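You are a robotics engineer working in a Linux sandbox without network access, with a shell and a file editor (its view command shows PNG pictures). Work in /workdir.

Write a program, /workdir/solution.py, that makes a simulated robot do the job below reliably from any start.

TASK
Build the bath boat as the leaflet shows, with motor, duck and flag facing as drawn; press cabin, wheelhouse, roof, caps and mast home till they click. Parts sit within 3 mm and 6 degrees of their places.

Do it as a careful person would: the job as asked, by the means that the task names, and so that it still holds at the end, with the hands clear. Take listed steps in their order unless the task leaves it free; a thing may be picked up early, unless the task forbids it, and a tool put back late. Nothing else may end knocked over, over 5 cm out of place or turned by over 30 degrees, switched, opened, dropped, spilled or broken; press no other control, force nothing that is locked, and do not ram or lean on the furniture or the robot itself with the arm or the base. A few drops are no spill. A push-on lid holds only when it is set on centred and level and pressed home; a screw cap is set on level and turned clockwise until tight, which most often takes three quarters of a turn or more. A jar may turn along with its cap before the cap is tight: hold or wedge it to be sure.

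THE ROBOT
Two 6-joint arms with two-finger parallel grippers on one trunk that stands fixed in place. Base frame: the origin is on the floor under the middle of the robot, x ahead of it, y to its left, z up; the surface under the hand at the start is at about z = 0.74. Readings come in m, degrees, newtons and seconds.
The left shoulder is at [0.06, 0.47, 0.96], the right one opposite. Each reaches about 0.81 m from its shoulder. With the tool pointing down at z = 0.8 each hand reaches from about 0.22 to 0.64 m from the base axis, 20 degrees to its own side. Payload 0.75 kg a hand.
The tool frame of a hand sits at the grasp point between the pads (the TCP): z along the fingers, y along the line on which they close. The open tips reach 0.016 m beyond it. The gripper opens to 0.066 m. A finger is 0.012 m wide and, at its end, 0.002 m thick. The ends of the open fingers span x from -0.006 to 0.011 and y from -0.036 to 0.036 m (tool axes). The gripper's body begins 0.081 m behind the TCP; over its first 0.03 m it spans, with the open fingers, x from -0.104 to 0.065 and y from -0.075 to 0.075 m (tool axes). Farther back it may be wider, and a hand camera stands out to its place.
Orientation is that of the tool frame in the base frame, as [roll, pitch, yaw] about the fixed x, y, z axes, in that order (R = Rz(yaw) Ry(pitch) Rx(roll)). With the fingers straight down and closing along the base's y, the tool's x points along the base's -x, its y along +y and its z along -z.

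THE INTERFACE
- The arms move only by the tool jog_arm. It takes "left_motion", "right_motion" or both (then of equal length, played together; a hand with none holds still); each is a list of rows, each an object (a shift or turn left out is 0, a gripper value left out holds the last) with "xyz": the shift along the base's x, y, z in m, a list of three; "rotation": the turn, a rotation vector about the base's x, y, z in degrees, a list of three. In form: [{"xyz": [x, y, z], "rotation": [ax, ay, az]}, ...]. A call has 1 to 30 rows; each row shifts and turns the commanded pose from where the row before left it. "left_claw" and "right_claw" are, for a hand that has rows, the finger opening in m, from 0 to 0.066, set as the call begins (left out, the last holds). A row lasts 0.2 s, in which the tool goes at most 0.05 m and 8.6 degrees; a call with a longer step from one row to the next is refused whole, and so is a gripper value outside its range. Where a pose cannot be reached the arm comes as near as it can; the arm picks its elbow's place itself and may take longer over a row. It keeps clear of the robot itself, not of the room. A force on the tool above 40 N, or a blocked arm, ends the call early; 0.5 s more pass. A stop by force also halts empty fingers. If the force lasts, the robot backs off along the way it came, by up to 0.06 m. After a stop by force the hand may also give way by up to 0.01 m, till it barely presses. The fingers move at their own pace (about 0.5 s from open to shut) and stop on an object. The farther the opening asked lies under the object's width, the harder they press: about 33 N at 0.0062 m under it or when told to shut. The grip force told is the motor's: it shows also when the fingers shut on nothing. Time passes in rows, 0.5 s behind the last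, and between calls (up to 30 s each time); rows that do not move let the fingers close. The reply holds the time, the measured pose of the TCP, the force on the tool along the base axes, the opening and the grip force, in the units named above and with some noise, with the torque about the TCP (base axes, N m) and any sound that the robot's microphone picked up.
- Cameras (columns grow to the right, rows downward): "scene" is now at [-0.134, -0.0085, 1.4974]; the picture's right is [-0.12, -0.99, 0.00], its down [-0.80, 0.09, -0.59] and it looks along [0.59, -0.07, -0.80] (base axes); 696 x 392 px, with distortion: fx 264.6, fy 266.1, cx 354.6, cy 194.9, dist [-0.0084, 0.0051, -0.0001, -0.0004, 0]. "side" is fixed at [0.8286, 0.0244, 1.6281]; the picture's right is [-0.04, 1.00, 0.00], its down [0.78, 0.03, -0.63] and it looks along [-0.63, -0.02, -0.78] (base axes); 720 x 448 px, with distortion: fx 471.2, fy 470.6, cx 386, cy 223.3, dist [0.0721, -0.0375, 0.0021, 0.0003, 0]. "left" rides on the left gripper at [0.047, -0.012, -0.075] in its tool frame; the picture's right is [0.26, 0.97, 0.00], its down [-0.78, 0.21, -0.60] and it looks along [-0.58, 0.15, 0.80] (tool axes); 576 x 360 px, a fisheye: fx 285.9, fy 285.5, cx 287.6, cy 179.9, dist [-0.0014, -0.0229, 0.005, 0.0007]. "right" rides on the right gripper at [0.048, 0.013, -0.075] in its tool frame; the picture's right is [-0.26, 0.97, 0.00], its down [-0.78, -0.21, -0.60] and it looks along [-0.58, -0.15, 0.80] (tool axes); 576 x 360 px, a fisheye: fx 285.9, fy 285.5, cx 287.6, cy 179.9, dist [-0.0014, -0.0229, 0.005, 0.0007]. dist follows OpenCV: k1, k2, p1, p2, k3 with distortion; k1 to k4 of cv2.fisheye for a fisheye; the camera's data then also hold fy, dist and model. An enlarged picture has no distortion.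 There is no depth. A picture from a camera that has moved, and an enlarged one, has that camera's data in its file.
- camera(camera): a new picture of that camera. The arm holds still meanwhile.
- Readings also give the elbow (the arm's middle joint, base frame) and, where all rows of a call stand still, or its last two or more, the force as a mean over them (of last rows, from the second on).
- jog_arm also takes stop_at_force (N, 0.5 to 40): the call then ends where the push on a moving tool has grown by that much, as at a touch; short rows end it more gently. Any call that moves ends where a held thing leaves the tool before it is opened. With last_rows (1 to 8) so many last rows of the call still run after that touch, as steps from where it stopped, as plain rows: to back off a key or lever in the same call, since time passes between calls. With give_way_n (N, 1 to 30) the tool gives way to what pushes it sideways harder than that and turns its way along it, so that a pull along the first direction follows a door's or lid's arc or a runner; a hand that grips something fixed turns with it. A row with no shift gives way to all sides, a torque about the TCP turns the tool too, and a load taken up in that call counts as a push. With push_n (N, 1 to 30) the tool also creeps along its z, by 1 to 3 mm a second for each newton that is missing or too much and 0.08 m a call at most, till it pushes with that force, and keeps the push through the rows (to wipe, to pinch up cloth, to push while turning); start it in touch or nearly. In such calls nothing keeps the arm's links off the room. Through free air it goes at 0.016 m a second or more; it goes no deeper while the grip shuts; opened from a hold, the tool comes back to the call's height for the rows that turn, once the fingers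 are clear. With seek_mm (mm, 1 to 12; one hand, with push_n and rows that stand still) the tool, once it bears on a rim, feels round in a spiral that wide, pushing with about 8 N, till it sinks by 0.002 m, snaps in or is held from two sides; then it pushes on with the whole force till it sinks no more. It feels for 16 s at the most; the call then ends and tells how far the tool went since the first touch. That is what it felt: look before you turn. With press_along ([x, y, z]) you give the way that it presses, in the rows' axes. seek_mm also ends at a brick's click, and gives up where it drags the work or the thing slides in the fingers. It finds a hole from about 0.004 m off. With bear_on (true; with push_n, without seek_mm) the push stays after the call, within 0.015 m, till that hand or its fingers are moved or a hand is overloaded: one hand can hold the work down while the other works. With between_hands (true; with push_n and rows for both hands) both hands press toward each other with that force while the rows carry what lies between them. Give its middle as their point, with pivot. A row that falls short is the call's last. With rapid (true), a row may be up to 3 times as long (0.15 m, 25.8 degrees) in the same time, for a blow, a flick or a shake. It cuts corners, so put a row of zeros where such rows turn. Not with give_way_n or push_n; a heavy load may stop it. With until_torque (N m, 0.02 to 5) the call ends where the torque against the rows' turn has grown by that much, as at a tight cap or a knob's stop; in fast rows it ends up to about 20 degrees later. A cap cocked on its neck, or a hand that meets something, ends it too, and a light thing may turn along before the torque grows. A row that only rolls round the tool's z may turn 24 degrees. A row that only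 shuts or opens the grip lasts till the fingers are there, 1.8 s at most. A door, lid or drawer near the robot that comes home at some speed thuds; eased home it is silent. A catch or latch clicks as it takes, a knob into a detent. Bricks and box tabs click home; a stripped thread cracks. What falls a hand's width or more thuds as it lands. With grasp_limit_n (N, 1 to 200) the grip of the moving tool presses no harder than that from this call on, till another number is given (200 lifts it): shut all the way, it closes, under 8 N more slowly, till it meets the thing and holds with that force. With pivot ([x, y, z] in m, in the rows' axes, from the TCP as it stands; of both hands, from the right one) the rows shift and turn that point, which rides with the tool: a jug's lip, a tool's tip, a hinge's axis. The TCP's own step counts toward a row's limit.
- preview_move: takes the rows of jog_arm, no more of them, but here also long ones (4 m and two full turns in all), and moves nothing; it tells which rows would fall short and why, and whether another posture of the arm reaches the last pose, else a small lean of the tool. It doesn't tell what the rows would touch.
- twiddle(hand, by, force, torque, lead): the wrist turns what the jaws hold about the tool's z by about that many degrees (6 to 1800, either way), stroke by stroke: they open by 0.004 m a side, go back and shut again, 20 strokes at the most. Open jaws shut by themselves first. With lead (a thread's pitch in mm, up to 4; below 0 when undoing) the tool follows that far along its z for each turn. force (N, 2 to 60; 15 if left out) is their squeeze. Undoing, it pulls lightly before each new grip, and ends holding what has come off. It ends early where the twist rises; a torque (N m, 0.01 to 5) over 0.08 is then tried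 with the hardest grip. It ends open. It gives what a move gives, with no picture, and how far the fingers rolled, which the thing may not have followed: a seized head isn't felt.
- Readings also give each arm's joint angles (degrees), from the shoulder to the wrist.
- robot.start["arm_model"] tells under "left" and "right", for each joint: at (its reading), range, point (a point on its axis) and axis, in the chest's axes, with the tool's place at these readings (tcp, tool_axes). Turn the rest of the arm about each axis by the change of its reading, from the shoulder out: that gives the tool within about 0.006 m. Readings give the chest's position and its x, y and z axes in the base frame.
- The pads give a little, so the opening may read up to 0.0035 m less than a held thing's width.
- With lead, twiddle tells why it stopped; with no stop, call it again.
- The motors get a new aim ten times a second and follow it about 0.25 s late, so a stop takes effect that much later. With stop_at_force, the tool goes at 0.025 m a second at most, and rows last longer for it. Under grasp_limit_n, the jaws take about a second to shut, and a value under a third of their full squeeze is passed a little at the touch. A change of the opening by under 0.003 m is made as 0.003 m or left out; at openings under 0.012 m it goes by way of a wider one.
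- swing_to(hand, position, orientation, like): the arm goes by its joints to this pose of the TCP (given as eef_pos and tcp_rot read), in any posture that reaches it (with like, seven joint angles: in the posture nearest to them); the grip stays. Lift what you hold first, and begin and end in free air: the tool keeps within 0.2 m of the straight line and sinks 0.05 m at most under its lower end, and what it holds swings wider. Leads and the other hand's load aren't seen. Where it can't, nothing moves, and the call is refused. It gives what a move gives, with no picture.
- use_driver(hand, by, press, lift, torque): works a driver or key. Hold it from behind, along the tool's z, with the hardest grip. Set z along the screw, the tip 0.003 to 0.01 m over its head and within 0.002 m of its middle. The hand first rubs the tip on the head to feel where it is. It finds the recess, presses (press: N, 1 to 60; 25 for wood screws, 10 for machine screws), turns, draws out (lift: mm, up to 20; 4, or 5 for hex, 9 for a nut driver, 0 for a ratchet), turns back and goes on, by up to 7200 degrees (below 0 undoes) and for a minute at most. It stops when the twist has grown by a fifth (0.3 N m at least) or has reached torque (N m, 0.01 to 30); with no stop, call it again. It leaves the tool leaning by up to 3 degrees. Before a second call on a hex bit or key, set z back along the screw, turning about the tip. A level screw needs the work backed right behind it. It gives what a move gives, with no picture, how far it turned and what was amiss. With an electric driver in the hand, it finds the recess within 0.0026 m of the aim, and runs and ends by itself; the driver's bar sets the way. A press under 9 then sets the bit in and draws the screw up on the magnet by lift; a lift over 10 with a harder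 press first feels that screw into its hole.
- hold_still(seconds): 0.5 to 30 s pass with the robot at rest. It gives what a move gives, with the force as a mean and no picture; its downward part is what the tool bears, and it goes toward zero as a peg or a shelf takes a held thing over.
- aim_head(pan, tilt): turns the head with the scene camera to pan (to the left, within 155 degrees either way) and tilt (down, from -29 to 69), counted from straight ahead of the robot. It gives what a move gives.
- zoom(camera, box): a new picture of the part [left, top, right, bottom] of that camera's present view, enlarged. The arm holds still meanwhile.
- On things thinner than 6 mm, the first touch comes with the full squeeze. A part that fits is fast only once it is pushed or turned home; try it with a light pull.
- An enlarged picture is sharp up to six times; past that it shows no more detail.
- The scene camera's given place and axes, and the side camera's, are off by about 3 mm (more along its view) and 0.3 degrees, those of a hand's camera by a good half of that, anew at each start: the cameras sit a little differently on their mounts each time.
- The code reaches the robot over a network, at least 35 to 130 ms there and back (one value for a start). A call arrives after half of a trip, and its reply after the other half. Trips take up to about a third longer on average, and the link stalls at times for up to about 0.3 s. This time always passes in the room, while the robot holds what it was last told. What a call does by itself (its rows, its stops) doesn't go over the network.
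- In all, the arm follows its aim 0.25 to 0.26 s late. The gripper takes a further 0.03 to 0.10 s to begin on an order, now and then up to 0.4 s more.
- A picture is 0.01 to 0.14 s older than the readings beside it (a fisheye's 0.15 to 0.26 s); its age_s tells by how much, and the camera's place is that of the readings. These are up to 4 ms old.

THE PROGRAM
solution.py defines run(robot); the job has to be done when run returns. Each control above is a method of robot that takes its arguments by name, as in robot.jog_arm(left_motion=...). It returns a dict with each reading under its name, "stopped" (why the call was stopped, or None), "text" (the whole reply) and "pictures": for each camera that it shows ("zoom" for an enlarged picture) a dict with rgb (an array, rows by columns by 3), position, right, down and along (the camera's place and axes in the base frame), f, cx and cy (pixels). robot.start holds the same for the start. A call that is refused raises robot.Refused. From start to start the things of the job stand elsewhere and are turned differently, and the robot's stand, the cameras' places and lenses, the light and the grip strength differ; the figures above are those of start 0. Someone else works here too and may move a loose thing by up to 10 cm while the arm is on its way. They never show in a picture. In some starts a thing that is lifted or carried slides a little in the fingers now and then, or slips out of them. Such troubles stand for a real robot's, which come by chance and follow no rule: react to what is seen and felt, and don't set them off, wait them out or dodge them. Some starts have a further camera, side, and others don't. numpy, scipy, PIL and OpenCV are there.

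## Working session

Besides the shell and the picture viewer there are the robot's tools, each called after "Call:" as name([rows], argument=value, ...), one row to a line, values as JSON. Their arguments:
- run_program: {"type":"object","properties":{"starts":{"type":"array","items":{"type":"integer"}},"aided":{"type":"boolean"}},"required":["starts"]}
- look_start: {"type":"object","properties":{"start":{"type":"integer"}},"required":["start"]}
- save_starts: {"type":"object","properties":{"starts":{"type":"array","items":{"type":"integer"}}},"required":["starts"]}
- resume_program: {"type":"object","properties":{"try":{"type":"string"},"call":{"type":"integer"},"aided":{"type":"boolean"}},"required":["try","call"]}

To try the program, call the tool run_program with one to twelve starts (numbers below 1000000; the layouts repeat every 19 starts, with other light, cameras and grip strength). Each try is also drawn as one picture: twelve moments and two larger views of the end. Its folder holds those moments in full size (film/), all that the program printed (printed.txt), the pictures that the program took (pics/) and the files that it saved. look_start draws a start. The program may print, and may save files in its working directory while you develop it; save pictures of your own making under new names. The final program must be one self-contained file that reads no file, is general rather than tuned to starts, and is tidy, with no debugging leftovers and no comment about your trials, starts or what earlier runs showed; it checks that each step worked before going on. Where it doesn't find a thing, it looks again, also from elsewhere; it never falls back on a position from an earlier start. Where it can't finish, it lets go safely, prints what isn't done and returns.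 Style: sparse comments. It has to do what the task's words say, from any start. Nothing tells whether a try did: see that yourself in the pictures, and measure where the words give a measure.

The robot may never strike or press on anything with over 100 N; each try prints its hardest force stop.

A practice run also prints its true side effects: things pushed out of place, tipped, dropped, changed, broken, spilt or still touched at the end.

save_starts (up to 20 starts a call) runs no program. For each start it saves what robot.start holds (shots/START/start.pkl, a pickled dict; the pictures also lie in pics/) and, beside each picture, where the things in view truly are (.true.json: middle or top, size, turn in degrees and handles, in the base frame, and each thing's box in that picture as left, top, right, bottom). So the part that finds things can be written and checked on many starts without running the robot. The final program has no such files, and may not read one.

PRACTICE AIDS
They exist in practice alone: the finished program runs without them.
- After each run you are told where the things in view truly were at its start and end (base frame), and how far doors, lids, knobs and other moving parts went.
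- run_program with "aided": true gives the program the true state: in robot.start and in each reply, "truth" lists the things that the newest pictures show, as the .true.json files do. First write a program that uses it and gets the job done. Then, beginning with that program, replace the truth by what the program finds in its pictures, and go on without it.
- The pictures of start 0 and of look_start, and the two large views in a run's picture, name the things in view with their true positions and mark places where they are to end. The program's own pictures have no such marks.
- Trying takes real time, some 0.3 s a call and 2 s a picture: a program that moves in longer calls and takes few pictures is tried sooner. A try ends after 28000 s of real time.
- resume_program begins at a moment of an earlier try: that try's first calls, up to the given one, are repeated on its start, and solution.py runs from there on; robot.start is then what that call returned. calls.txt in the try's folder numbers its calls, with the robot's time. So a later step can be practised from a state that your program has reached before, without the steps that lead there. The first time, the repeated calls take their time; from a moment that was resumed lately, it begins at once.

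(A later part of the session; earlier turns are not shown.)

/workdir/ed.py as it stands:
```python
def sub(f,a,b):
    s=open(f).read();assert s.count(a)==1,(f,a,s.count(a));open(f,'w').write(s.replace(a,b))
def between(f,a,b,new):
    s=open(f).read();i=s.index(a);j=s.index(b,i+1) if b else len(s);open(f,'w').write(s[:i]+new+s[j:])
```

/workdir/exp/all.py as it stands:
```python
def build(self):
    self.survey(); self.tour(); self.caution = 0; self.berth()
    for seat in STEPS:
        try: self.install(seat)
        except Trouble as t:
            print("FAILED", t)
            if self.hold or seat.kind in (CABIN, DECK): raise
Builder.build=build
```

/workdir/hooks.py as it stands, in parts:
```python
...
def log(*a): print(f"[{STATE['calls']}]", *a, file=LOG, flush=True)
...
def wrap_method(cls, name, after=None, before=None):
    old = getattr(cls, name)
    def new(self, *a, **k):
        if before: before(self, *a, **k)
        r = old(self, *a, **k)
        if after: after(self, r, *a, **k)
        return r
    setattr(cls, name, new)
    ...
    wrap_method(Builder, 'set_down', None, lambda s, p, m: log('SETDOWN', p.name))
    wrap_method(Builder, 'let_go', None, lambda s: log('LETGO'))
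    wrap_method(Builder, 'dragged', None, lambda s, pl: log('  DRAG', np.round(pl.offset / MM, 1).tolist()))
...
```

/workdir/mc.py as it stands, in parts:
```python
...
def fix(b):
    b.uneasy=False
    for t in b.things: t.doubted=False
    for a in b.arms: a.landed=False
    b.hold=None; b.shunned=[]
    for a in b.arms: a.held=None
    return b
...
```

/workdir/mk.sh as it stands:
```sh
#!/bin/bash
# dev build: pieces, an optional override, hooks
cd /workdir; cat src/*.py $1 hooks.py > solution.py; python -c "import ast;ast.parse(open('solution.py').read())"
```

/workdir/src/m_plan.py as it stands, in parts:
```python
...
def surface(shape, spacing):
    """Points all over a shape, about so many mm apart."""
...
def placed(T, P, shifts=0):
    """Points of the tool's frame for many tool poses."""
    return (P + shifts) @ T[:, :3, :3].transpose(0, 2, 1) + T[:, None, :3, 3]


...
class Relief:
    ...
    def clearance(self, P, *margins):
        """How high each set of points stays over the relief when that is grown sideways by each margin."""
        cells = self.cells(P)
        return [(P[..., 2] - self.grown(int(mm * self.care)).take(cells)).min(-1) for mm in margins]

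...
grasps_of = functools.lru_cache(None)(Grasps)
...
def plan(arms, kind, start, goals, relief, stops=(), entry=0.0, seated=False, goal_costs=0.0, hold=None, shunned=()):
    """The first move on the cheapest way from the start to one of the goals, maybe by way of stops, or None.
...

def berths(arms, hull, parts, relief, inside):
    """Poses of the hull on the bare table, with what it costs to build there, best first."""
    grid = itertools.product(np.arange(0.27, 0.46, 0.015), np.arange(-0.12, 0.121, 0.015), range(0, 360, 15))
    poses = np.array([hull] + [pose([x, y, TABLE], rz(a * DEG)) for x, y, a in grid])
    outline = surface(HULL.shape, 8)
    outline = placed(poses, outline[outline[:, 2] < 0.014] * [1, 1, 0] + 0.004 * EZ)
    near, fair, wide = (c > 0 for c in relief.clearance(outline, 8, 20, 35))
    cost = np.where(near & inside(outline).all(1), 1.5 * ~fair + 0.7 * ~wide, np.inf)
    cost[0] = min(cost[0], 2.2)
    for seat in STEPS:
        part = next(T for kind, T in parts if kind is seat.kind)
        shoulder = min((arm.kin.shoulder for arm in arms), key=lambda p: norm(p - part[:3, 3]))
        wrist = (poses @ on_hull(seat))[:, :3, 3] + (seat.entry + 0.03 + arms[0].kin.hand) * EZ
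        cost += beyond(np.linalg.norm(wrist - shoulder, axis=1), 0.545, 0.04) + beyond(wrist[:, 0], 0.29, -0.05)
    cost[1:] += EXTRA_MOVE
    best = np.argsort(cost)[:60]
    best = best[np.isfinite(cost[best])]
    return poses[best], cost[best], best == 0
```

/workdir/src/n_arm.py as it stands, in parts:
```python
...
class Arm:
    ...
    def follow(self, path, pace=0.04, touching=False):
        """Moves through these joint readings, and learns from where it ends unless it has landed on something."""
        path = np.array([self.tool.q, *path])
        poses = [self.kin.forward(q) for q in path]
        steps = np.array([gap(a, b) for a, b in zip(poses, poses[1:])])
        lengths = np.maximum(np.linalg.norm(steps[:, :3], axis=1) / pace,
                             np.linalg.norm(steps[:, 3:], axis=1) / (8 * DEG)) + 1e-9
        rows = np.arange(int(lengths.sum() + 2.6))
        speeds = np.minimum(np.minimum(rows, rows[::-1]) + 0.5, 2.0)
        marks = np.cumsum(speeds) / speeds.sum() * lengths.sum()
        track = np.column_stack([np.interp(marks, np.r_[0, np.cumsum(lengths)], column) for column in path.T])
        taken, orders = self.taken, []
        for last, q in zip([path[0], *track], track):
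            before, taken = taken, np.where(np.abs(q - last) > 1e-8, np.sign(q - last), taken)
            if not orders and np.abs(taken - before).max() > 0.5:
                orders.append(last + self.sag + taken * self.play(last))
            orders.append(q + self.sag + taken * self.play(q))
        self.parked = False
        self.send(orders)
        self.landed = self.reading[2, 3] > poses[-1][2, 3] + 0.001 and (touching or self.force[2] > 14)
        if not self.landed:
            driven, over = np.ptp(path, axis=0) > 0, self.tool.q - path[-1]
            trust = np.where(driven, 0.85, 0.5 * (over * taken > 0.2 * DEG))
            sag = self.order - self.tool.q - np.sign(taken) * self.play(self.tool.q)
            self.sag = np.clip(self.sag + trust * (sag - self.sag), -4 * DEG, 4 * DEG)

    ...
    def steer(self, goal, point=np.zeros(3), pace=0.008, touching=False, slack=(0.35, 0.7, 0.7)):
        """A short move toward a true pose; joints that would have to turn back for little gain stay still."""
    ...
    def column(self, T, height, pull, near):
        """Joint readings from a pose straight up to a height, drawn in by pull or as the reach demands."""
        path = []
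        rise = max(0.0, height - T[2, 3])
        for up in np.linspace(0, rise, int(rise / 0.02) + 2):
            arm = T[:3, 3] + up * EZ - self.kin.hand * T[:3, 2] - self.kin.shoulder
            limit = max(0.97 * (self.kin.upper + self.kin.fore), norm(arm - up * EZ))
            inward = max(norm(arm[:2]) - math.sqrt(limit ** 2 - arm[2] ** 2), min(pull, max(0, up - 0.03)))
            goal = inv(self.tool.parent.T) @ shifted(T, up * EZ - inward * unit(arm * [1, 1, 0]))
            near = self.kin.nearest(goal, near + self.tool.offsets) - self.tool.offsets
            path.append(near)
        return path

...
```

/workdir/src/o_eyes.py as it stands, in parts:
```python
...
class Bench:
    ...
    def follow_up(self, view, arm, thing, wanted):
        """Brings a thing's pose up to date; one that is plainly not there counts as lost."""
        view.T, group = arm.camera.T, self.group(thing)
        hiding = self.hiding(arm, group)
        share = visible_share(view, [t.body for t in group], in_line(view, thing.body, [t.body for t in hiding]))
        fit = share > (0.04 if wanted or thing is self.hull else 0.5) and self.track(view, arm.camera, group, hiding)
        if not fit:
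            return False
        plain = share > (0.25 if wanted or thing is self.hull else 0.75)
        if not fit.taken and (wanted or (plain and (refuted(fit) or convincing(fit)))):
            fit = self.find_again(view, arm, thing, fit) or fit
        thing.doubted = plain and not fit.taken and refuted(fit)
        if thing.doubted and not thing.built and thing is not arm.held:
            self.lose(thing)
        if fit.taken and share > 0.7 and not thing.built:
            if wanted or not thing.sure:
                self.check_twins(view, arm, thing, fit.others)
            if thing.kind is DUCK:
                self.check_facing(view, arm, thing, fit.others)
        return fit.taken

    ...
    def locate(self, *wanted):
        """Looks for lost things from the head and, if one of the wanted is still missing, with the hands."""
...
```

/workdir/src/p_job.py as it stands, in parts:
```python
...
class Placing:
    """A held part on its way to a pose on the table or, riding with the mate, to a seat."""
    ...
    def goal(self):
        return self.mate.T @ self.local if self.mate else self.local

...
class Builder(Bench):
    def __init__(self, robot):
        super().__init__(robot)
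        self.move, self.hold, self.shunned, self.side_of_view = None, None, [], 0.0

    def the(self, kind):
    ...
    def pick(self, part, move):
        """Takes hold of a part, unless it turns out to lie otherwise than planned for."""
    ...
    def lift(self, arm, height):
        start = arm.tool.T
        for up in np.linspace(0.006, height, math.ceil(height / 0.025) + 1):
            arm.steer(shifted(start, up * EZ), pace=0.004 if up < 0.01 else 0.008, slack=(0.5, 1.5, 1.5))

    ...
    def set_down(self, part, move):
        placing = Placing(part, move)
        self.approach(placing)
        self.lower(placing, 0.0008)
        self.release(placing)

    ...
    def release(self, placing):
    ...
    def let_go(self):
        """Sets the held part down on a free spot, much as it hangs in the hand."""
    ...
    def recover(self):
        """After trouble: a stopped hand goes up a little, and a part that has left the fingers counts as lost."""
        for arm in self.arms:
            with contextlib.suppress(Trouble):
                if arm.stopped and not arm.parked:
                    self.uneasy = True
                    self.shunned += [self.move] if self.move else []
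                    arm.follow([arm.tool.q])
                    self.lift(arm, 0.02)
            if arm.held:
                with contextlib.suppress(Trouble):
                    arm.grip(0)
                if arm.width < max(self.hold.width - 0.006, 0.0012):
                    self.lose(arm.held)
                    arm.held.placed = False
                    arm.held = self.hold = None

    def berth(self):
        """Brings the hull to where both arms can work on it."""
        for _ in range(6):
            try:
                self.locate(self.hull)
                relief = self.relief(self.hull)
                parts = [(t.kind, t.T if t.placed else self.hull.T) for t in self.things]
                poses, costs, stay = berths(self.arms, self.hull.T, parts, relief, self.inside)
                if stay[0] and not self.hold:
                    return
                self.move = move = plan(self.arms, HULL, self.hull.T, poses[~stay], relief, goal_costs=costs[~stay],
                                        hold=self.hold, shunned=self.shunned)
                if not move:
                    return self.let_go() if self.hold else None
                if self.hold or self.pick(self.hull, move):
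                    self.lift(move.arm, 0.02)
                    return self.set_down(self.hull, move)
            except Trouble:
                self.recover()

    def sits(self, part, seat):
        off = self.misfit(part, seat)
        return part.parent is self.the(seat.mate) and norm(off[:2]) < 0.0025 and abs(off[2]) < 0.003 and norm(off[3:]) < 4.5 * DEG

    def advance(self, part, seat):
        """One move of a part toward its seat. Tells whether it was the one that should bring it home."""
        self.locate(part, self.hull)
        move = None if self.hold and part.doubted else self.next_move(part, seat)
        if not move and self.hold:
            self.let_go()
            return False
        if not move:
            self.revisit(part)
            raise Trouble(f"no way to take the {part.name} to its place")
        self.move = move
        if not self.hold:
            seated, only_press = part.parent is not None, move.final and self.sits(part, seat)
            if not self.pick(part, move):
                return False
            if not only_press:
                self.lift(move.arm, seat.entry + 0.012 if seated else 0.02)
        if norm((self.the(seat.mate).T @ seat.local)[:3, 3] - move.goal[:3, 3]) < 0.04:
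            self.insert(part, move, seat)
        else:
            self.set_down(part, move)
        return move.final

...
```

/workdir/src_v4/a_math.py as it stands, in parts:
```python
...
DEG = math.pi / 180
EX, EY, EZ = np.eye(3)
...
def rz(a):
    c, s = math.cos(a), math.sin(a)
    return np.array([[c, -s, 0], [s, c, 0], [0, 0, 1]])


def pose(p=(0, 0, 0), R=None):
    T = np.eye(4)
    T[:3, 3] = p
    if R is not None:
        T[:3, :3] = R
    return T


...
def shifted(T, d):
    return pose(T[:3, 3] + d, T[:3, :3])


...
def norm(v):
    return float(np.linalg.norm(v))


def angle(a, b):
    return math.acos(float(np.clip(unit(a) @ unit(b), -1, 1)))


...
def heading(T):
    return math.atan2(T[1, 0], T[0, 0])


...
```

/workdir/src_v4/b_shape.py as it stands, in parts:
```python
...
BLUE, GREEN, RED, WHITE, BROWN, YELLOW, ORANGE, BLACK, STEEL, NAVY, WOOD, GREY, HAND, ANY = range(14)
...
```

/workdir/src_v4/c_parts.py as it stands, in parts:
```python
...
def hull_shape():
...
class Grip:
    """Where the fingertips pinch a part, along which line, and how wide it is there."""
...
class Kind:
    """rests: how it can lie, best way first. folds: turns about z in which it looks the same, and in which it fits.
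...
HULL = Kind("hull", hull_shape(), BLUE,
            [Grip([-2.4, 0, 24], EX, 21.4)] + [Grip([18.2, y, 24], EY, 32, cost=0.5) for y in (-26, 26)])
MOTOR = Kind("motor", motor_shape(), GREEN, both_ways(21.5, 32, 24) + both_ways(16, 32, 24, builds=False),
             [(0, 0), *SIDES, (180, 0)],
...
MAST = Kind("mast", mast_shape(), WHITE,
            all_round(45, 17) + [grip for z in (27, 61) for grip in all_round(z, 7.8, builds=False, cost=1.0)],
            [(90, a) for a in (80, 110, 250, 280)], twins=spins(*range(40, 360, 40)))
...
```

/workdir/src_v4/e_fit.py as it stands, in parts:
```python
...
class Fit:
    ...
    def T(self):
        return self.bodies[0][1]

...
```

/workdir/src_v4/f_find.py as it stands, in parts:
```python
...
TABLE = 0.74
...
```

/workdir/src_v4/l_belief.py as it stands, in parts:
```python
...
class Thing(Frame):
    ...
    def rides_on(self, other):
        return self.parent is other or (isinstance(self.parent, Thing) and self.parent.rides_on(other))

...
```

```bash
cd /workdir && rm -rf src_v5 && cp -r src src_v5 && grep -n -A28 "def done" src/b_shape.py && cat src/a_math.py | head -30 && python - <<'E'
from ed import *
sub('src/n_arm.py','-4 * DEG, 4 * DEG)','-10 * DEG, 10 * DEG)')
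sub('src/n_arm.py','norm(arm - up * EZ))\n','norm(arm - up * EZ) - up)\n')
sub('src/p_job.py','''                    arm.follow([arm.tool.q])
                    self.lift(arm, 0.02)
''','''                    arm.follow([arm.tool.q])
                    arm.follow(arm.column(arm.tool.T, arm.tool.T[2, 3] + 0.02, 0, arm.tool.q), 0.006)
''')
sub('src/o_eyes.py','''            if wanted or not thing.sure:
''','''            if not thing.sure or (wanted and not (thing is arm.held and thing.kind is MAST)):
''')
sub('src/c_parts.py','''MOTOR = Kind("motor"''','''TOWED_HULL = Kind("hull", hull_shape(), BLUE,
                  [Grip([90.4, 0, 41], rz(a * DEG) @ EY, 15.6) for a in range(0, 180, 15)]
                  + [Grip([x, y, 26], EY, 5.9, cost=0.5) for x in (-90, -104, -120) for y in (-29.15, 29.15)])
MOTOR = Kind("motor"''')
sub('src/m_plan.py','''def berths(arms, hull''','''def footprints(poses):
    """Points just over the table under the hull, for many poses of it."""
    P = surface(HULL.shape, 8)
    return placed(poses, P[P[:, 2] < 0.014] * [1, 1, 0] + 0.004 * EZ)


def slides(hull, relief):
    """Poses nearer to the arms that the hull can be slid to in a straight line, and how much nearer each is."""
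    best, poses = np.array([0.37, 0, TABLE]), [hull]
    for a in range(0, 360, 15):
        track = np.array([shifted(hull, d * rz(a * DEG) @ EX) for d in np.arange(0.015, 0.15, 0.01)])
        poses += list(track[np.minimum.accumulate(relief.clearance(footprints(track), 4)[0]) > 0])
    poses = np.array(poses)
    gains = norm(hull[:3, 3] - best) - np.linalg.norm(poses[:, :3, 3] - best, axis=1)
    return poses[gains > 0.03], gains[gains > 0.03]


def berths(arms, hull''')
sub('src/m_plan.py','''    outline = surface(HULL.shape, 8)
    outline = placed(poses, outline[outline[:, 2] < 0.014] * [1, 1, 0] + 0.004 * EZ)
''','''    outline = footprints(poses)
''')
between('src/p_job.py','    def berth(self):','    def sits(','''    def tow(self, relief):
        """Slides the boat nearer by its mast socket or its stern. Tells whether there is a way to."""
        goals, gains = slides(self.hull.T, relief)
        self.move = move = len(goals) and plan(self.arms, TOWED_HULL, self.hull.T, goals, self.relief(self.hull),
                                               goal_costs=-30 * gains, shunned=self.shunned)
        if move and self.pick(self.hull, move):
            start, way = move.arm.tool.T, (move.goal - self.hull.T)[:3, 3] * [1, 1, 0]
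            with contextlib.suppress(Trouble):
                for share in np.linspace(0, 1, int(norm(way) / 0.02) + 2)[1:]:
                    move.arm.steer(shifted(start, share * way + 0.001 * EZ), move.pinch, slack=(1, 0.5, 1))
            self.release(Placing(self.hull, move))
        return bool(move)

    def berth(self):
        """Brings the hull to where both arms can work on it; it is lifted only while it is empty."""
        for _ in range(8):
            try:
                self.locate(self.hull)
                load = [t for t in self.things if t.rides_on(self.hull)]
                relief = self.relief(self.hull, *load)
                parts = [(t.kind, t.T if t.placed else self.hull.T) for t in self.things]
                poses, costs, stay = berths(self.arms, self.hull.T, parts, relief, self.inside)
                if stay[0] and not self.hold:
                    break
                self.move = move = not load and plan(self.arms, HULL, self.hull.T, poses[~stay], relief,
                                                     goal_costs=costs[~stay], hold=self.hold, shunned=self.shunned)
                if move and (self.hold or self.pick(self.hull, move)):
                    self.lift(move.arm, 0.02)
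                    self.set_down(self.hull, move)
                    break
                if self.hold:
                    self.let_go()
                elif not move and not self.tow(relief):
                    break
            except Trouble:
                self.recover()
        self.moored = self.hull.middle

''')
sub('src/p_job.py','''        self.locate(part, self.hull)
''','''        if not self.hold and norm(self.hull.middle - self.moored) > 0.04:
            self.berth()
        self.locate(part, self.hull)
''')
sub('src/p_job.py','''        self.move, self.hold, self.shunned, self.side_of_view = None, None, [], 0.0
''','''        self.move = self.hold = self.moored = None
        self.shunned, self.side_of_view = [], 0.0
''')
E
cat > tw.py <<'E'
from mc import *
b=fix(load('029_start48',0)); 
g=grasps_of(TOWED_HULL); print(len(g.T), np.unique(g.width,return_counts=True))
T0=b.hull.T
for x,y,a in [(T0[0,3],T0[1,3],heading(T0)/DEG)]+[(x,y,a) for x,y in((.57,0),(.55,.05),(.52,-.04)) for a in range(0,360,45)]:
    b.hull.local=pose([x,y,TABLE],rz(a*DEG)); t0=time.time()
    relief=b.relief(b.hull); goals,gains=slides(b.hull.T,relief)
    m=len(goals) and plan(b.arms,TOWED_HULL,b.hull.T,goals,relief,goal_costs=-30*gains)
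    print(round(x,3),round(y,3),round(a),len(goals),m and (m.arm.name,round(m.width*1000),'lean',round(angle((b.hull.T@m.grasp)[:3,2],-EZ)/DEG),m.goal[:2,3].round(3),round(m.cost,1)),round(time.time()-t0,1))
E
python tw.py
```

```text
68:    def done(self):
69-        raw = np.array(self.corners, float)
70-        normals = np.cross(raw[:, 2] - raw[:, 0], raw[:, 3] - raw[:, 1])
71-        self.areas = np.linalg.norm(normals, axis=1) / 2 * MM * MM
72-        self.normals = unit(normals)
73-        self.colours = np.array(self.colours)
74-        planes = np.round(np.c_[self.normals * 50, (self.normals * raw[:, 0]).sum(1) * 5 + 0.013])
75-        names = {}
76-        self.patches = np.array([names.setdefault(key or (*plane, c), len(names))
77-                                 for key, plane, c in zip(self.keys, planes.tolist(), self.colours)])
78-        _, self.firsts, index = np.unique(np.round(raw.reshape(-1, 3), 3), axis=0,
79-                                          return_index=True, return_inverse=True)
80-        self.points = raw.reshape(-1, 3)[self.firsts] * MM
81-        self.quads = index.reshape(-1, 4)
82-        self.offsets = (self.normals * self.points[self.quads[:, 0]]).sum(1)
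83-        sides = {}
84-        for f, quad in enumerate(self.quads.tolist()):
85-            for a, b in zip(quad, quad[1:] + quad[:1]):
86-                if a != b:
87-                    sides.setdefault((min(a, b), max(a, b)), []).append(f)
88-        self.edges = np.array([(*ends, faces[i], faces[min(i + 1, len(faces) - 1)])
89-                               for ends, faces in sides.items() for i in range(0, len(faces), 2)])
90-        f, g = self.edges[:, 2:].T
91-        self.creased = (self.patches[f] != self.patches[g]) | (f == g)
92-        self.low, self.high = self.points.min(0), self.points.max(0)
93-        self.middle = (self.low + self.high) / 2
94-        self.radius = float(np.linalg.norm(self.points - self.middle, axis=1).max())
95-        self.convex = self.points[ConvexHull(self.points).vertices]
96-        return self
import contextlib
import copy
import functools
import itertools
import math
import re

import cv2
import numpy as np
from scipy.linalg import block_diag
from scipy.ndimage import gaussian_filter
from scipy.spatial import ConvexHull, Delaunay, cKDTree
from scipy.spatial.transform import Rotation

MM = 0.001
DEG = math.pi / 180
EX, EY, EZ = np.eye(3)


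def unit(v):
    v = np.asarray(v, float)
    return v / np.maximum(np.linalg.norm(v, axis=-1, keepdims=True), 1e-12)


def rot(v):
    return cv2.Rodrigues(np.asarray(v, float).reshape(3, 1).copy())[0]


def rotvec(R):
    return Rotation.from_matrix(R).as_rotvec()
1014 (array([0.01, 0.02]), array([480, 534]))
0.54 0.025 115 50 ('left', 16, 'lean', 10, array([0.4 , 0.03]), np.float64(-4.0)) 0.8
0.57 0 0 0 0 0.0
0.57 0 45 0 0 0.0
0.57 0 90 45 ('left', 16, 'lean', 20, array([0.42, 0.  ]), np.float64(-3.8)) 0.4
0.57 0 135 0 0 0.0
0.57 0 180 0 0 0.0
0.57 0 225 0 0 0.0
0.57 0 270 47 ('right', 16, 'lean', 20, array([0.42, 0.  ]), np.float64(-3.8)) 0.3
0.57 0 315 0 0 0.0
0.55 0.05 0 0 0 0.0
0.55 0.05 45 62 ('right', 6, 'lean', 10, array([0.41, 0.01]), np.float64(-3.2)) 0.2
0.55 0.05 90 46 ('left', 16, 'lean', 10, array([0.41, 0.01]), np.float64(-4.2)) 0.5
0.55 0.05 135 0 0 0.0
0.55 0.05 180 0 0 0.0
0.55 0.05 225 0 0 0.0
0.55 0.05 270 46 ('right', 16, 'lean', 20, array([0.41, 0.01]), np.float64(-3.4)) 0.4
0.55 0.05 315 57 ('left', 6, 'lean', 0, array([0.41, 0.01]), np.float64(-3.3)) 0.2
0.52 -0.04 0 51 ('right', 6, 'lean', 0, array([ 0.38, -0.  ]), np.float64(-3.3)) 0.6
0.52 -0.04 45 0 0 0.0
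0.52 -0.04 90 0 0 0.0
0.52 -0.04 135 45 ('left', 16, 'lean', 10, array([ 0.38, -0.  ]), np.float64(-4.2)) 0.5
0.52 -0.04 180 51 ('right', 16, 'lean', 0, array([ 0.38, -0.  ]), np.float64(-4.3)) 1.1
0.52 -0.04 225 45 ('right', 16, 'lean', 0, array([ 0.38, -0.  ]), np.float64(-4.3)) 0.9
0.52 -0.04 270 0 0 0.0
0.52 -0.04 315 57 ('right', 16, 'lean', 20, array([ 0.38, -0.  ]), np.float64(-3.8)) 0.3
```

```bash
cd /workdir && export OMP_NUM_THREADS=1 OPENBLAS_NUM_THREADS=1 && python - <<'E'
from ed import *
between('src/m_plan.py','def slides(','def berths(','''def slides(hull, relief):
    """Poses nearer to the arms that the hull can be slid to in a straight line, and how much nearer each is."""
    feet = footprints(hull[None])[0]
    feet = feet[relief.clearance(feet[:, None], 4)[0] > 0]
    ways = np.array([np.arange(0.01, 0.15, 0.01)[:, None] * rz(a * DEG)[:, 0] for a in range(0, 360, 15)])
    ways = ways[np.minimum.accumulate(relief.clearance(feet + ways[:, :, None], 4)[0], axis=1) > 0]
    home = np.array([0.37, 0, TABLE]) - hull[:3, 3]
    gains = norm(home) - np.linalg.norm(home - ways, axis=1)
    return [shifted(hull, way) for way in ways[gains > 0.03]], gains[gains > 0.03]


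''')
sub('src/p_job.py','len(goals) and plan(','goals and plan(')
E
python tw.py
```

```text
1014 (array([0.01, 0.02]), array([480, 534]))
0.54 0.025 115 48 ('left', 16, 'lean', 10, array([0.4 , 0.03]), np.float64(-3.9)) 0.7
0.57 0 0 73 ('left', 6, 'lean', 10, array([0.43, 0.  ]), np.float64(-3.0)) 0.5
0.57 0 45 49 ('right', 6, 'lean', 10, array([0.43, 0.  ]), np.float64(-3.1)) 0.2
0.57 0 90 44 ('left', 16, 'lean', 20, array([0.43, 0.  ]), np.float64(-3.7)) 0.3
0.57 0 135 63 ('left', 16, 'lean', 10, array([0.43, 0.  ]), np.float64(-4.0)) 0.6
0.57 0 180 73 ('left', 16, 'lean', 20, array([0.43, 0.  ]), np.float64(-3.8)) 0.8
0.57 0 225 58 ('right', 16, 'lean', 10, array([0.43, 0.  ]), np.float64(-3.9)) 0.6
0.57 0 270 45 ('right', 16, 'lean', 20, array([0.43, 0.  ]), np.float64(-3.7)) 0.3
0.57 0 315 63 ('left', 6, 'lean', 10, array([0.43, 0.  ]), np.float64(-3.1)) 0.1
0.55 0.05 0 75 ('left', 6, 'lean', 0, array([0.41, 0.01]), np.float64(-3.2)) 0.7
0.55 0.05 45 64 ('right', 6, 'lean', 10, array([0.41, 0.01]), np.float64(-3.1)) 0.2
0.55 0.05 90 46 ('left', 16, 'lean', 10, array([0.41, 0.01]), np.float64(-4.1)) 0.5
0.55 0.05 135 65 ('left', 16, 'lean', 0, array([0.41, 0.01]), np.float64(-4.2)) 0.9
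0.55 0.05 180 75 ('left', 16, 'lean', 10, array([0.41, 0.01]), np.float64(-4.1)) 1.1
0.55 0.05 225 63 ('right', 16, 'lean', 20, array([0.41, 0.01]), np.float64(-3.8)) 0.6
0.55 0.05 270 46 ('right', 16, 'lean', 20, array([0.41, 0.01]), np.float64(-3.3)) 0.4
0.55 0.05 315 63 ('left', 6, 'lean', 0, array([0.41, 0.01]), np.float64(-3.2)) 0.2
0.52 -0.04 0 70 ('right', 6, 'lean', 0, array([ 0.39, -0.  ]), np.float64(-3.2)) 0.9
0.52 -0.04 45 21 ('right', 6, 'lean', 0, array([0.43, 0.05]), np.float64(-1.3)) 0.1
0.52 -0.04 90 30 ('left', 16, 'lean', 20, array([0.4 , 0.03]), np.float64(-2.9)) 0.4
0.52 -0.04 135 43 ('left', 16, 'lean', 10, array([ 0.39, -0.  ]), np.float64(-4.1)) 0.6
0.52 -0.04 180 70 ('right', 16, 'lean', 0, array([ 0.39, -0.  ]), np.float64(-4.1)) 1.4
0.52 -0.04 225 32 ('right', 16, 'lean', 0, array([0.4 , 0.03]), np.float64(-3.4)) 0.7
0.52 -0.04 270 30 ('right', 16, 'lean', 10, array([0.4 , 0.03]), np.float64(-3.3)) 0.5
0.52 -0.04 315 55 ('right', 16, 'lean', 20, array([ 0.39, -0.  ]), np.float64(-3.6)) 0.3
```

```bash
cd /workdir && python - <<'E'
from ed import *
sub('hooks.py',"""    wrap_method(Builder, 'let_go', None""","""    wrap_method(Builder, 'tow', lambda s, r, rel: log('TOW done', r), lambda s, rel: log('TOW', np.round(s.hull.middle, 3).tolist()))
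    wrap_method(Builder, 'berth', lambda s, r: log('BERTH done', np.round(s.hull.middle, 3).tolist()), lambda s: log('BERTH'))
    wrap_method(Builder, 'let_go', None""")
E
./mk.sh exp/all.py; cp solution.py sol_030.py
```

```text
(no output)
```

Call:
run_program(starts=[48,53,54], aided=true)

```text
start 48: the program ran to its end; ended at 1908 s after 1181 calls; force stops 0; side effects: none; picture: runs/030_start48/film.png
truly, at the start (base frame, m): toy boat hull middle [0.464, 0.044, 0.763], turned 115.0 degrees; ballast weight middle [0.471, 0.479, 0.751], turned 4.0 degrees; clockwork motor middle [0.527, 0.336, 0.764], turned -66.0 degrees; paddle wheel middle [0.51, 0.248, 0.775], turned 101.0 degrees; upper deck middle [0.316, 0.364, 0.759], turned -88.0 degrees; duck captain middle [0.447, 0.237, 0.761], turned 141.0 degrees; boat funnel middle [0.347, -0.325, 0.766], turned -1.0 degrees; boat funnel middle [0.515, -0.432, 0.751], turned -179.0 degrees; toy life ring middle [0.443, -0.152, 0.751], turned -177.0 degrees; boat cabin middle [0.389, 0.442, 0.776], turned -105.0 degrees; wheelhouse middle [0.362, 0.239, 0.765], turned 93.0 degrees; wheelhouse roof middle [0.43, -0.408, 0.755], turned 43.0 degrees; funnel cap middle [0.384, -0.232, 0.754], turned 117.0 degrees; funnel cap middle [0.526, -0.279, 0.754], turned -128.0 degrees; flag mast middle [0.404, -0.335, 0.754], turned 17.0 degrees; boat parts board middle [0.412, 0.321, 0.747], turned -88.0 degrees
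truly, at the end (base frame, m): toy boat hull middle [0.332, 0.001, 0.763], turned -92.0 degrees; ballast weight middle [0.471, 0.479, 0.751], turned 4.0 degrees; clockwork motor middle [0.333, 0.03, 0.77], turned -92.0 degrees; paddle wheel middle [0.339, 0.112, 0.774], turned 87.0 degrees; upper deck middle [0.332, 0.009, 0.807], turned -93.0 degrees; duck captain middle [0.33, -0.026, 0.824], turned -91.0 degrees; boat funnel middle [0.334, 0.048, 0.822], turned -39.0 degrees; boat funnel middle [0.333, 0.019, 0.822], turned 119.0 degrees; toy life ring middle [0.328, -0.09, 0.775], turned -17.0 degrees; boat cabin middle [0.332, 0.008, 0.81], turned -92.0 degrees; wheelhouse middle [0.33, -0.025, 0.825], turned 87.0 degrees; wheelhouse roof middle [0.33, -0.025, 0.848], turned 178.0 degrees; funnel cap middle [0.334, 0.048, 0.847], turned 82.0 degrees; funnel cap middle [0.332, 0.018, 0.847], turned 135.0 degrees; flag mast middle [0.328, -0.08, 0.816], turned -91.0 degrees; boat parts board middle [0.412, 0.321, 0.747], turned -88.0 degrees
FAILED the ballast is not in place (the ballast is not where it was)
done 13 calls 1181 looks 151 real 2144s cpu 225s

start 53: the program ran to its end; ended at 1699 s after 1009 calls; force stops 0; side effects: none; picture: runs/030_start53/film.png
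truly, at the start (base frame, m): toy boat hull middle [0.339, 0.02, 0.763], turned 159.0 degrees; ballast weight middle [0.377, 0.249, 0.763], turned -20.0 degrees; clockwork motor middle [0.482, 0.231, 0.752], turned -137.0 degrees; paddle wheel middle [0.402, 0.439, 0.775], turned -93.0 degrees; upper deck middle [0.231, 0.423, 0.759], turned -93.0 degrees; duck captain middle [0.477, 0.335, 0.749], turned -57.0 degrees; boat funnel middle [0.491, -0.22, 0.751], turned 105.0 degrees; boat funnel middle [0.353, -0.13, 0.766], turned 127.0 degrees; toy life ring middle [0.39, -0.204, 0.753], turned 127.0 degrees; boat cabin middle [0.321, 0.418, 0.787], turned -93.0 degrees; wheelhouse middle [0.269, 0.259, 0.765], turned -156.0 degrees; wheelhouse roof middle [0.265, -0.326, 0.755], turned 93.0 degrees; funnel cap middle [0.341, -0.359, 0.751], turned 66.0 degrees; funnel cap middle [0.308, -0.176, 0.754], turned -70.0 degrees; flag mast middle [0.237, -0.158, 0.754], turned -2.0 degrees; boat trim board middle [0.324, -0.227, 0.752], turned -82.0 degrees
truly, at the end (base frame, m): toy boat hull middle [0.325, 0.003, 0.763], turned -30.0 degrees; ballast weight middle [0.342, -0.006, 0.769], turned -34.0 degrees; clockwork motor middle [0.3, 0.018, 0.77], turned -29.0 degrees; paddle wheel middle [0.228, 0.057, 0.774], turned 150.0 degrees; upper deck middle [0.318, 0.007, 0.807], turned -30.0 degrees; duck captain middle [0.348, -0.01, 0.824], turned -31.0 degrees; boat funnel middle [0.31, 0.012, 0.822], turned 28.0 degrees; boat funnel middle [0.284, 0.027, 0.822], turned -26.0 degrees; toy life ring middle [0.404, -0.042, 0.775], turned -59.0 degrees; boat cabin middle [0.318, 0.007, 0.81], turned -30.0 degrees; wheelhouse middle [0.348, -0.01, 0.825], turned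 -29.0 degrees; wheelhouse roof middle [0.348, -0.01, 0.848], turned -29.0 degrees; funnel cap middle [0.31, 0.012, 0.847], turned -37.0 degrees; funnel cap middle [0.284, 0.027, 0.847], turned 56.0 degrees; flag mast middle [0.395, -0.037, 0.816], turned -30.0 degrees; boat parts board middle [0.323, 0.373, 0.747], turned -93.0 degrees
done 14 calls 1009 looks 159 real 1870s cpu 113s

start 54: the program ran to its end; ended at 1317 s after 788 calls; force stops 0; side effects: none; picture: runs/030_start54/film.png
truly, at the start (base frame, m): toy boat hull middle [0.426, -0.117, 0.763], turned 74.0 degrees; ballast weight middle [0.385, 0.046, 0.763], turned 77.0 degrees; clockwork motor middle [0.283, 0.045, 0.764], turned -92.0 degrees; paddle wheel middle [0.417, 0.238, 0.775], turned 105.0 degrees; upper deck middle [0.296, 0.241, 0.759], turned 179.0 degrees; duck captain middle [0.296, 0.307, 0.753], turned -105.0 degrees; boat funnel middle [0.346, -0.486, 0.766], turned -122.0 degrees; boat funnel middle [0.228, -0.425, 0.766], turned -108.0 degrees; toy life ring middle [0.406, -0.46, 0.753], turned -42.0 degrees; boat cabin middle [0.31, 0.132, 0.776], turned -81.0 degrees; wheelhouse middle [0.414, 0.163, 0.765], turned 69.0 degrees; wheelhouse roof middle [0.283, -0.392, 0.755], turned -26.0 degrees; funnel cap middle [0.46, -0.513, 0.752], turned -81.0 degrees; funnel cap middle [0.316, -0.532, 0.754], turned 128.0 degrees; flag mast middle [0.392, -0.385, 0.754], turned -83.0 degrees; boat trim board middle [0.315, -0.446, 0.752], turned -86.0 degrees
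truly, at the end (base frame, m): toy boat hull middle [0.313, -0.037, 0.763], turned -1.0 degrees; ballast weight middle [0.332, -0.037, 0.769], turned 157.0 degrees; clockwork motor middle [0.284, -0.036, 0.77], turned -1.0 degrees; paddle wheel middle [0.202, -0.035, 0.774], turned 179.0 degrees; upper deck middle [0.305, -0.036, 0.807], turned 1.0 degrees; duck captain middle [0.34, -0.035, 0.824], turned -2.0 degrees; boat funnel middle [0.295, -0.036, 0.822], turned 59.0 degrees; boat funnel middle [0.265, -0.035, 0.822], turned -108.0 degrees; toy life ring middle [0.403, -0.037, 0.775], turned 136.0 degrees; boat cabin middle [0.305, -0.036, 0.81], turned -1.0 degrees; wheelhouse middle [0.339, -0.036, 0.825], turned -89.0 degrees; wheelhouse roof middle [0.339, -0.036, 0.848], turned -179.0 degrees; funnel cap middle [0.295, -0.036, 0.847], turned -61.0 degrees; funnel cap middle [0.265, -0.036, 0.847], turned -97.0 degrees; flag mast middle [0.394, -0.038, 0.816], turned 0.0 degrees; boat trim board middle [0.315, -0.446, 0.752], turned -86.0 degrees
done 14 calls 788 looks 128 real 1472s cpu 63s
```

```bash
cd /workdir && grep -n -E "ballast|PLAN|PICK|LOSE|TROUBLE|STEP|SETDOWN|LETGO|TOW|BERTH" runs/030_start48/log.txt | sed -n 1,75p | cut -c1-170; ls runs/030_start48/over*; cat src/f_find.py
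```

```text
19:[21]   search ballast False [0.0, 0.0, 0.015] tilt 0
32:[25]   search ballast False [0.0, 0.0, 0.015] tilt 0
44:[29]   search ballast True [0.406, 0.394, 0.764] tilt 121
130:[61] BERTH
131:[61] PICK hull
166:[80] SETDOWN hull
200:[97] BERTH done [0.33, -0.001, 0.763]
201:[97] STEP 0 motor call 97
203:[97] PLAN motor left final True cost 0.8 lean 0->0 w24 goal [0.33, 0.03, 0.754]  t 0
205:[97] PICK motor
372:[169] STEP 1 ballast call 169
373:[169] SITS ballast False [-412.3, 63.9, -4.2] [56.8, -16.2, -0.0]
374:[169] NOPLAN ballast
377:[172]   LOOK 25 l ['ballast']
379:[173]     fit ballast      BAD e0.25 p1.1 n138 m3 [0.8, 3.3, 1.8] [-3.3, -8.9, -0.5]
380:[173]     fit ballast      BAD e0.27 p1.1 n146 m2 [0.7, 3.6, 0.0] [-4.7, -10.8, -1.6]
381:[173]     find_again ballast False
382:[173] LOSE ballast
383:[173] TROUBLE the ballast is not where it was
386:[192]   search ballast True [0.209, -0.33, 0.751] tilt 90
387:[192] SITS ballast False [316.4, -115.5, -18.5] [68.3, -58.7, -0.0]
388:[192] PLAN ballast right final False cost 7.1 lean 32->60 w22 goal [0.32, -0.19, 0.748]  t 0
389:[192] PICK ballast
392:[194]   LOOK 26 r ['ballast']
393:[195]     fit ballast      BAD e0.07 p1.2 n300 m7 [-12.4, -4.5, 2.1] [-0.1, 0.1, -0.3]
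394:[195]     fit ballast      BAD e0.10 p1.2 n300 m9 [-12.5, -7.0, 4.9] [2.9, 1.7, 15.0]
395:[195]     find_again ballast False
396:[195] LOSE ballast
397:[195] TROUBLE the ballast is not where it was
400:[214]   search ballast True [0.215, -0.431, 0.751] tilt 90
401:[214] SITS ballast False [417.2, -106.8, -18.5] [-1.9, -90.0, -0.0]
402:[214] PLAN ballast right final False cost 12.2 lean 26->25 w22 goal [0.452, -0.227, 0.759]  t 0
403:[214] PICK ballast
406:[216]   LOOK 27 r ['ballast']
407:[217]     fit ballast      BAD e0.28 p1.1 n300 m19 [21.5, 6.0, 1.1] [4.1, -0.2, 3.5]
408:[217]     fit ballast      BAD e0.27 p1.0 n300 m11 [21.5, 3.3, 1.0] [4.3, -0.2, 3.5]
409:[217]     find_again ballast False
415:[220]   LOOK 28 r ['ballast']
416:[221]     fit ballast      BAD e0.09 p0.7 n300 m7 [1.7, 12.5, 2.0] [0.7, -0.5, -5.5]
417:[221]     fit ballast      BAD e0.08 p0.7 n300 m5 [-0.4, 12.7, -0.7] [-5.8, 0.0, -5.2]
418:[221]     find_again ballast False
419:[221] LOSE ballast
420:[221] TROUBLE the ballast is not where it was
423:[240]   search ballast True [0.209, 0.357, 0.755] tilt 71
424:[240] SITS ballast False [-370.0, -132.1, -14.3] [50.6, 50.4, 0.0]
425:[240] PLAN ballast left final False cost 10.3 lean 39->20 w22 goal [0.433, 0.319, 0.759]  t 0
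426:[240] PICK ballast
429:[242]   LOOK 29 l ['ballast']
430:[243]     fit ballast      BAD e0.29 p0.1 n300 m19 [-18.2, -6.4, 4.0] [-10.3, 12.4, 2.4]
431:[243]     fit ballast      BAD e0.26 p0.1 n300 m10 [-7.3, 5.4, 11.0] [-7.3, 9.0, 2.5]
432:[243]     find_again ballast False
438:[246]   LOOK 30 l ['ballast']
439:[247]     fit ballast      BAD e0.23 p0.1 n300 m12 [3.1, 14.8, -4.8] [6.7, -5.6, 2.9]
440:[247]     fit ballast      BAD e0.23 p0.1 n300 m8 [3.1, 14.9, -4.8] [6.6, -5.5, 2.9]
441:[247]     find_again ballast False
458:[256] TROUBLE the fingers missed the ballast
461:[275] SITS ballast False [-370.0, -132.1, -14.3] [50.6, 50.4, 0.0]
462:[275] PLAN ballast left final False cost 10.9 lean 29->11 w22 goal [0.433, 0.319, 0.759]  t 0
463:[275] PICK ballast
467:[278]   LOOK 31 l ['ballast']
468:[279]     fit ballast      BAD e0.10 p0.9 n300 m5 [10.9, -8.1, 0.7] [-2.9, 1.7, -2.2]
469:[279]     fit ballast      BAD e0.10 p1.1 n300 m10 [17.6, -12.5, -3.5] [3.0, -7.3, -8.6]
470:[279]     find_again ballast False
471:[279] LOSE ballast
472:[279] TROUBLE the ballast is not where it was
475:[298]   search ballast True [0.208, 0.356, 0.751] tilt 90
476:[298] SITS ballast False [-369.2, -132.8, -18.0] [-63.4, -63.8, -0.0]
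477:[298] PLAN ballast left final False cost 10.9 lean 25->25 w22 goal [0.428, 0.323, 0.759]  t 0
478:[298] PICK ballast
481:[300]   LOOK 32 l ['ballast']
482:[301]     fit ballast      BAD e0.09 p0.4 n300 m8 [4.9, -13.6, 1.2] [0.2, -1.1, -5.0]
483:[301]     fit ballast      BAD e0.09 p0.4 n300 m6 [5.4, -13.9, -0.2] [-0.3, -0.4, -10.2]
484:[301]     find_again ballast False
485:[301] LOSE ballast
486:[301] TROUBLE the ballast is not where it was
runs/030_start48/over0021.jpg
runs/030_start48/over0192.jpg
runs/030_start48/over0214.jpg
runs/030_start48/over0240.jpg
runs/030_start48/over0275.jpg
runs/030_start48/over0298.jpg
runs/030_start48/over0320.jpg
runs/030_start48/over0350.jpg
runs/030_start48/over0405.jpg
runs/030_start48/over0442.jpg
runs/030_start48/over0465.jpg
runs/030_start48/over0649.jpg


# ---------------------------------------------------------------- finding things

TABLE = 0.74
BOARD_TOP = TABLE + 0.008
FLAT = [kind.shape for kind in (*BOARDS, TRAY)]


def doubts(shift, rise, tilt, turn):
    return np.diag(np.square([shift * MM, shift * MM, rise * MM, tilt * DEG, tilt * DEG, turn * DEG]))


def region(x0, x1, y0, y1):
    return lambda P: (P[..., 0] > x0) & (P[..., 0] < x1) & (P[..., 1] > y0) & (P[..., 1] < y1)


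def ground(P, bodies, grown=0.0):
    """The height of the table, or of a board on it, under these points."""
    z = np.full(P.shape[:-1], TABLE)
    for shape, T in bodies:
        if shape in FLAT:
            z[np.all(np.abs(apply(inv(T), P)[..., :2]) < shape.high[:2] + grown, -1)] = BOARD_TOP
    return z


def grounded(view, shape, T, others):
    """The pose slid along its line of sight until it touches what is under it."""
    sight = middle(shape, T) - view.T[:3, 3]
    for _ in range(2):
        P = apply(T, shape.convex)
        T = shifted(T, sight * (ground(P, others, -0.003) - P[:, 2]).max() / min(sight[2], -0.2 * norm(sight)))
    return T


def likely_places(view, kind, others, allowed, count):
    """Spots on the table where there is much of the kind's paint and edges that nothing known explains."""
    pixel = view.project(view.on_plane(view.size / 2, TABLE))[1] / view.f
    size = np.cbrt(np.prod(kind.shape.high - kind.shape.low) * max(1.0, kind.shape.radius / 0.05))
    small = view.reduced(np.clip(size / pixel / 14, 1, 8))
    grid = np.dstack(np.meshgrid(*(np.arange(n) for n in small.size)))
    places = small.on_plane(grid, TABLE + 0.015)
    covered, lined = np.zeros((2, *grid.shape[:2]), np.uint8)
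    for shape, T in others:
        uv = small.project(apply(T, shape.points))[0].clip(-5000, 5000).round().astype(np.int32)
        cv2.polylines(lined, list(uv[shape.quads]), True, 1, 6)
        for quad in uv[shape.quads] if shape not in FLAT[:2] else ():
            cv2.fillConvexPoly(covered, quad, 1)
    free = allowed(places) & (cv2.dilate(covered, np.ones((3, 3))) == 0)
    width = size / pixel * small.f / view.f
    paint = np.maximum(colour_odds()[kind.paint][small.bins()], 0) * free
    interest = cv2.GaussianBlur(paint, (0, 0), width * 0.35)
    if kind.shape.radius < 0.1:
        interest *= cv2.GaussianBlur(np.abs(small.grain()) ** 4 * (free & (lined == 0)), (0, 0), width * 0.35)
    peaks = np.flatnonzero((interest == cv2.dilate(interest, np.ones((int(width * 0.7) | 1,) * 2))) & (interest > 0.01))
    return places.reshape(-1, 3)[peaks[np.argsort(-interest.ravel()[peaks])[:count]]]


def lying_poses(kind, place, others):
    shape = kind.shape
    round_it = level(circle(0.025, n=16), 0)
    slope = ground(place + round_it, others) @ np.cross(round_it, EZ)
    leans = [rot(unit(slope) * a * DEG) for a in (0, 15, 30)[:3 if norm(slope) > 1e-6 and shape.radius < 0.03 else 1]]
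    for down in kind.rests:
        upright = abs(down[2]) > 0.99
        yaws = np.arange(0, 359 / (kind.folds if upright else 1), 6 if shape.radius > 0.1 else 15)
        for yaw, lean in itertools.product(yaws if kind.grips else range(-12, 13, 3), leans if upright else leans[:1]):
            R = lean @ rz(yaw * DEG) @ align(down, -EZ)
            height = -((shape.convex - shape.middle) @ R[2]).min()
            yield pose([*place[:2], TABLE + 0.004 + height] - R @ shape.middle, R)


def best_of(view, fit, rivals, doubt, margin=0.0):
    """The fit, or that of a rival pose if the picture clearly prefers it."""
    fits = [fit] + [Fit(view, [(fit.start[0][0], T)], doubt, fit.others, 6) for T in rivals]
    return max(fits, key=lambda f: f.edges + 0.6 * f.paint + margin * (f is fit))


def fit_near(view, kind, place, others):
    """The best fit of a kind, lying in any way, round a place."""
    shape = kind.shape
    radius = shape.radius * view.f / view.project(place)[1]
    hiding = [(s, T) for s, T in others if s is STAND or s in FINGERS.values()
              or (s not in FLAT and norm(middle(s, T) - place) < s.radius + 1.5 * shape.radius + 0.02)]
    if shape in FLAT:
        hiding.append((BACKDROP, np.eye(4)))
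    small = view.reduced(radius / (45 if shape.radius > 0.1 else 32 if shape.radius > 0.04 else 20))
    guesses = sorted((best_shift(small, [(shape, T)], hiding, 19) for T in lying_poses(kind, place, others)), key=lambda g: -g[0])
    doubt = doubts(20, 6, 0.6, 15) if shape.radius > 0.1 else doubts(20, 2, 15, 15)

    def fitted(T, reach, count):
        return Fit(view, [(shape, grounded(view, shape, T, others))], doubt, hiding, reach, count=count)

    fit = max((fitted(bodies[0][1], 3 * view.f / small.f + 3, 200) for _, bodies in guesses[:6]), key=lambda f: f.score)
    if fit.edges > 0.25:
        fit = fitted(fit.T, 8, 300)
        fit = best_of(view, fit, [fit.T @ turn for turn in kind.twins], doubt)
    return fit


def fit_in_hand(view, body, tool, others):
    """The best fit of a part that has slid or swung between the pads."""
    shape, T = body
    small = view.reduced(shape.radius * view.f / view.project(middle(*body))[1] / 30)
    pinch = apply(tool, [PINCH, 0, 0.011]) / MM
    poses = [shifted(about(pinch, rot(tool[:3, 1] * a * DEG)) @ T, tool[:3, 2] * d * MM)
             for a in range(-40, 41, 8) for d in (-6, 0, 6)]
    guesses = sorted((best_shift(small, [(shape, P)], others, 12) for P in poses), key=lambda g: -g[0])
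    return max((Fit(view, bodies, doubts(3, 3, 6, 6), others, 15) for _, bodies in guesses[:6]), key=lambda f: f.score)


def apart(shape, T, others):
    centre, thinnest = middle(shape, T), (shape.high - shape.low).min()
    return all(norm(middle(s, S) - centre) > 0.012
               and np.linalg.norm(apply(S, surface(s, 6)) - centre, axis=1).min() > min(0.35 * thinnest, 0.008)
               for s, S in others if s.radius < 0.14 and s not in FINGERS.values())


def find(view, kind, others, allowed, count=10, wrong=()):
    """The best fit of a kind among the allowed places, or None where nothing looks like it."""
    best, highest = None, -np.inf
    for place in likely_places(view, kind, others, allowed, count):
        fit = fit_near(view, kind, place, others)
        score = fit.score - 0.3 * sum(norm(middle(kind.shape, fit.T) - spot) < 0.012 for spot in wrong)
        if score > highest and apart(kind.shape, fit.T, others):
            best, highest = fit, score
            if fit.edges > 0.5 and score > 0.7:
                break
    return best


def beak_evidence(view, T, others):
    """For each turn of the duck about its axis: how well a beak there suits the picture."""
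    small = view.reduced(view.f / view.project(middle(DUCK.shape, T))[1] / 2400)
    odds, evidence = colour_odds()[[ORANGE, YELLOW]][:, small.bins()], []
    for turn in DUCK_TURNS:
        drawing = Drawing(small, [(DUCK.shape, T @ turn)] + others, 1, 150)
        outline = drawing.outline(500)
        _, uv, _, across = outline.locate(small)
        x, y = uv.round().astype(int).T
        edges = (small.grain()[y, x] * (across[:, 0] - 1j * across[:, 1]) ** 2).real - 0.3
        spots, paints = drawing.inside(3000)
        orange, yellow = odds[:, spots[:, 1], spots[:, 0]]
        evidence.append(edges @ (outline.colours == ORANGE).any(1) / max(len(uv), 100)
                        + (orange - np.maximum(yellow, 0)) @ (paints == ORANGE) / max(len(spots), 1000))
    return np.array(evidence)
```

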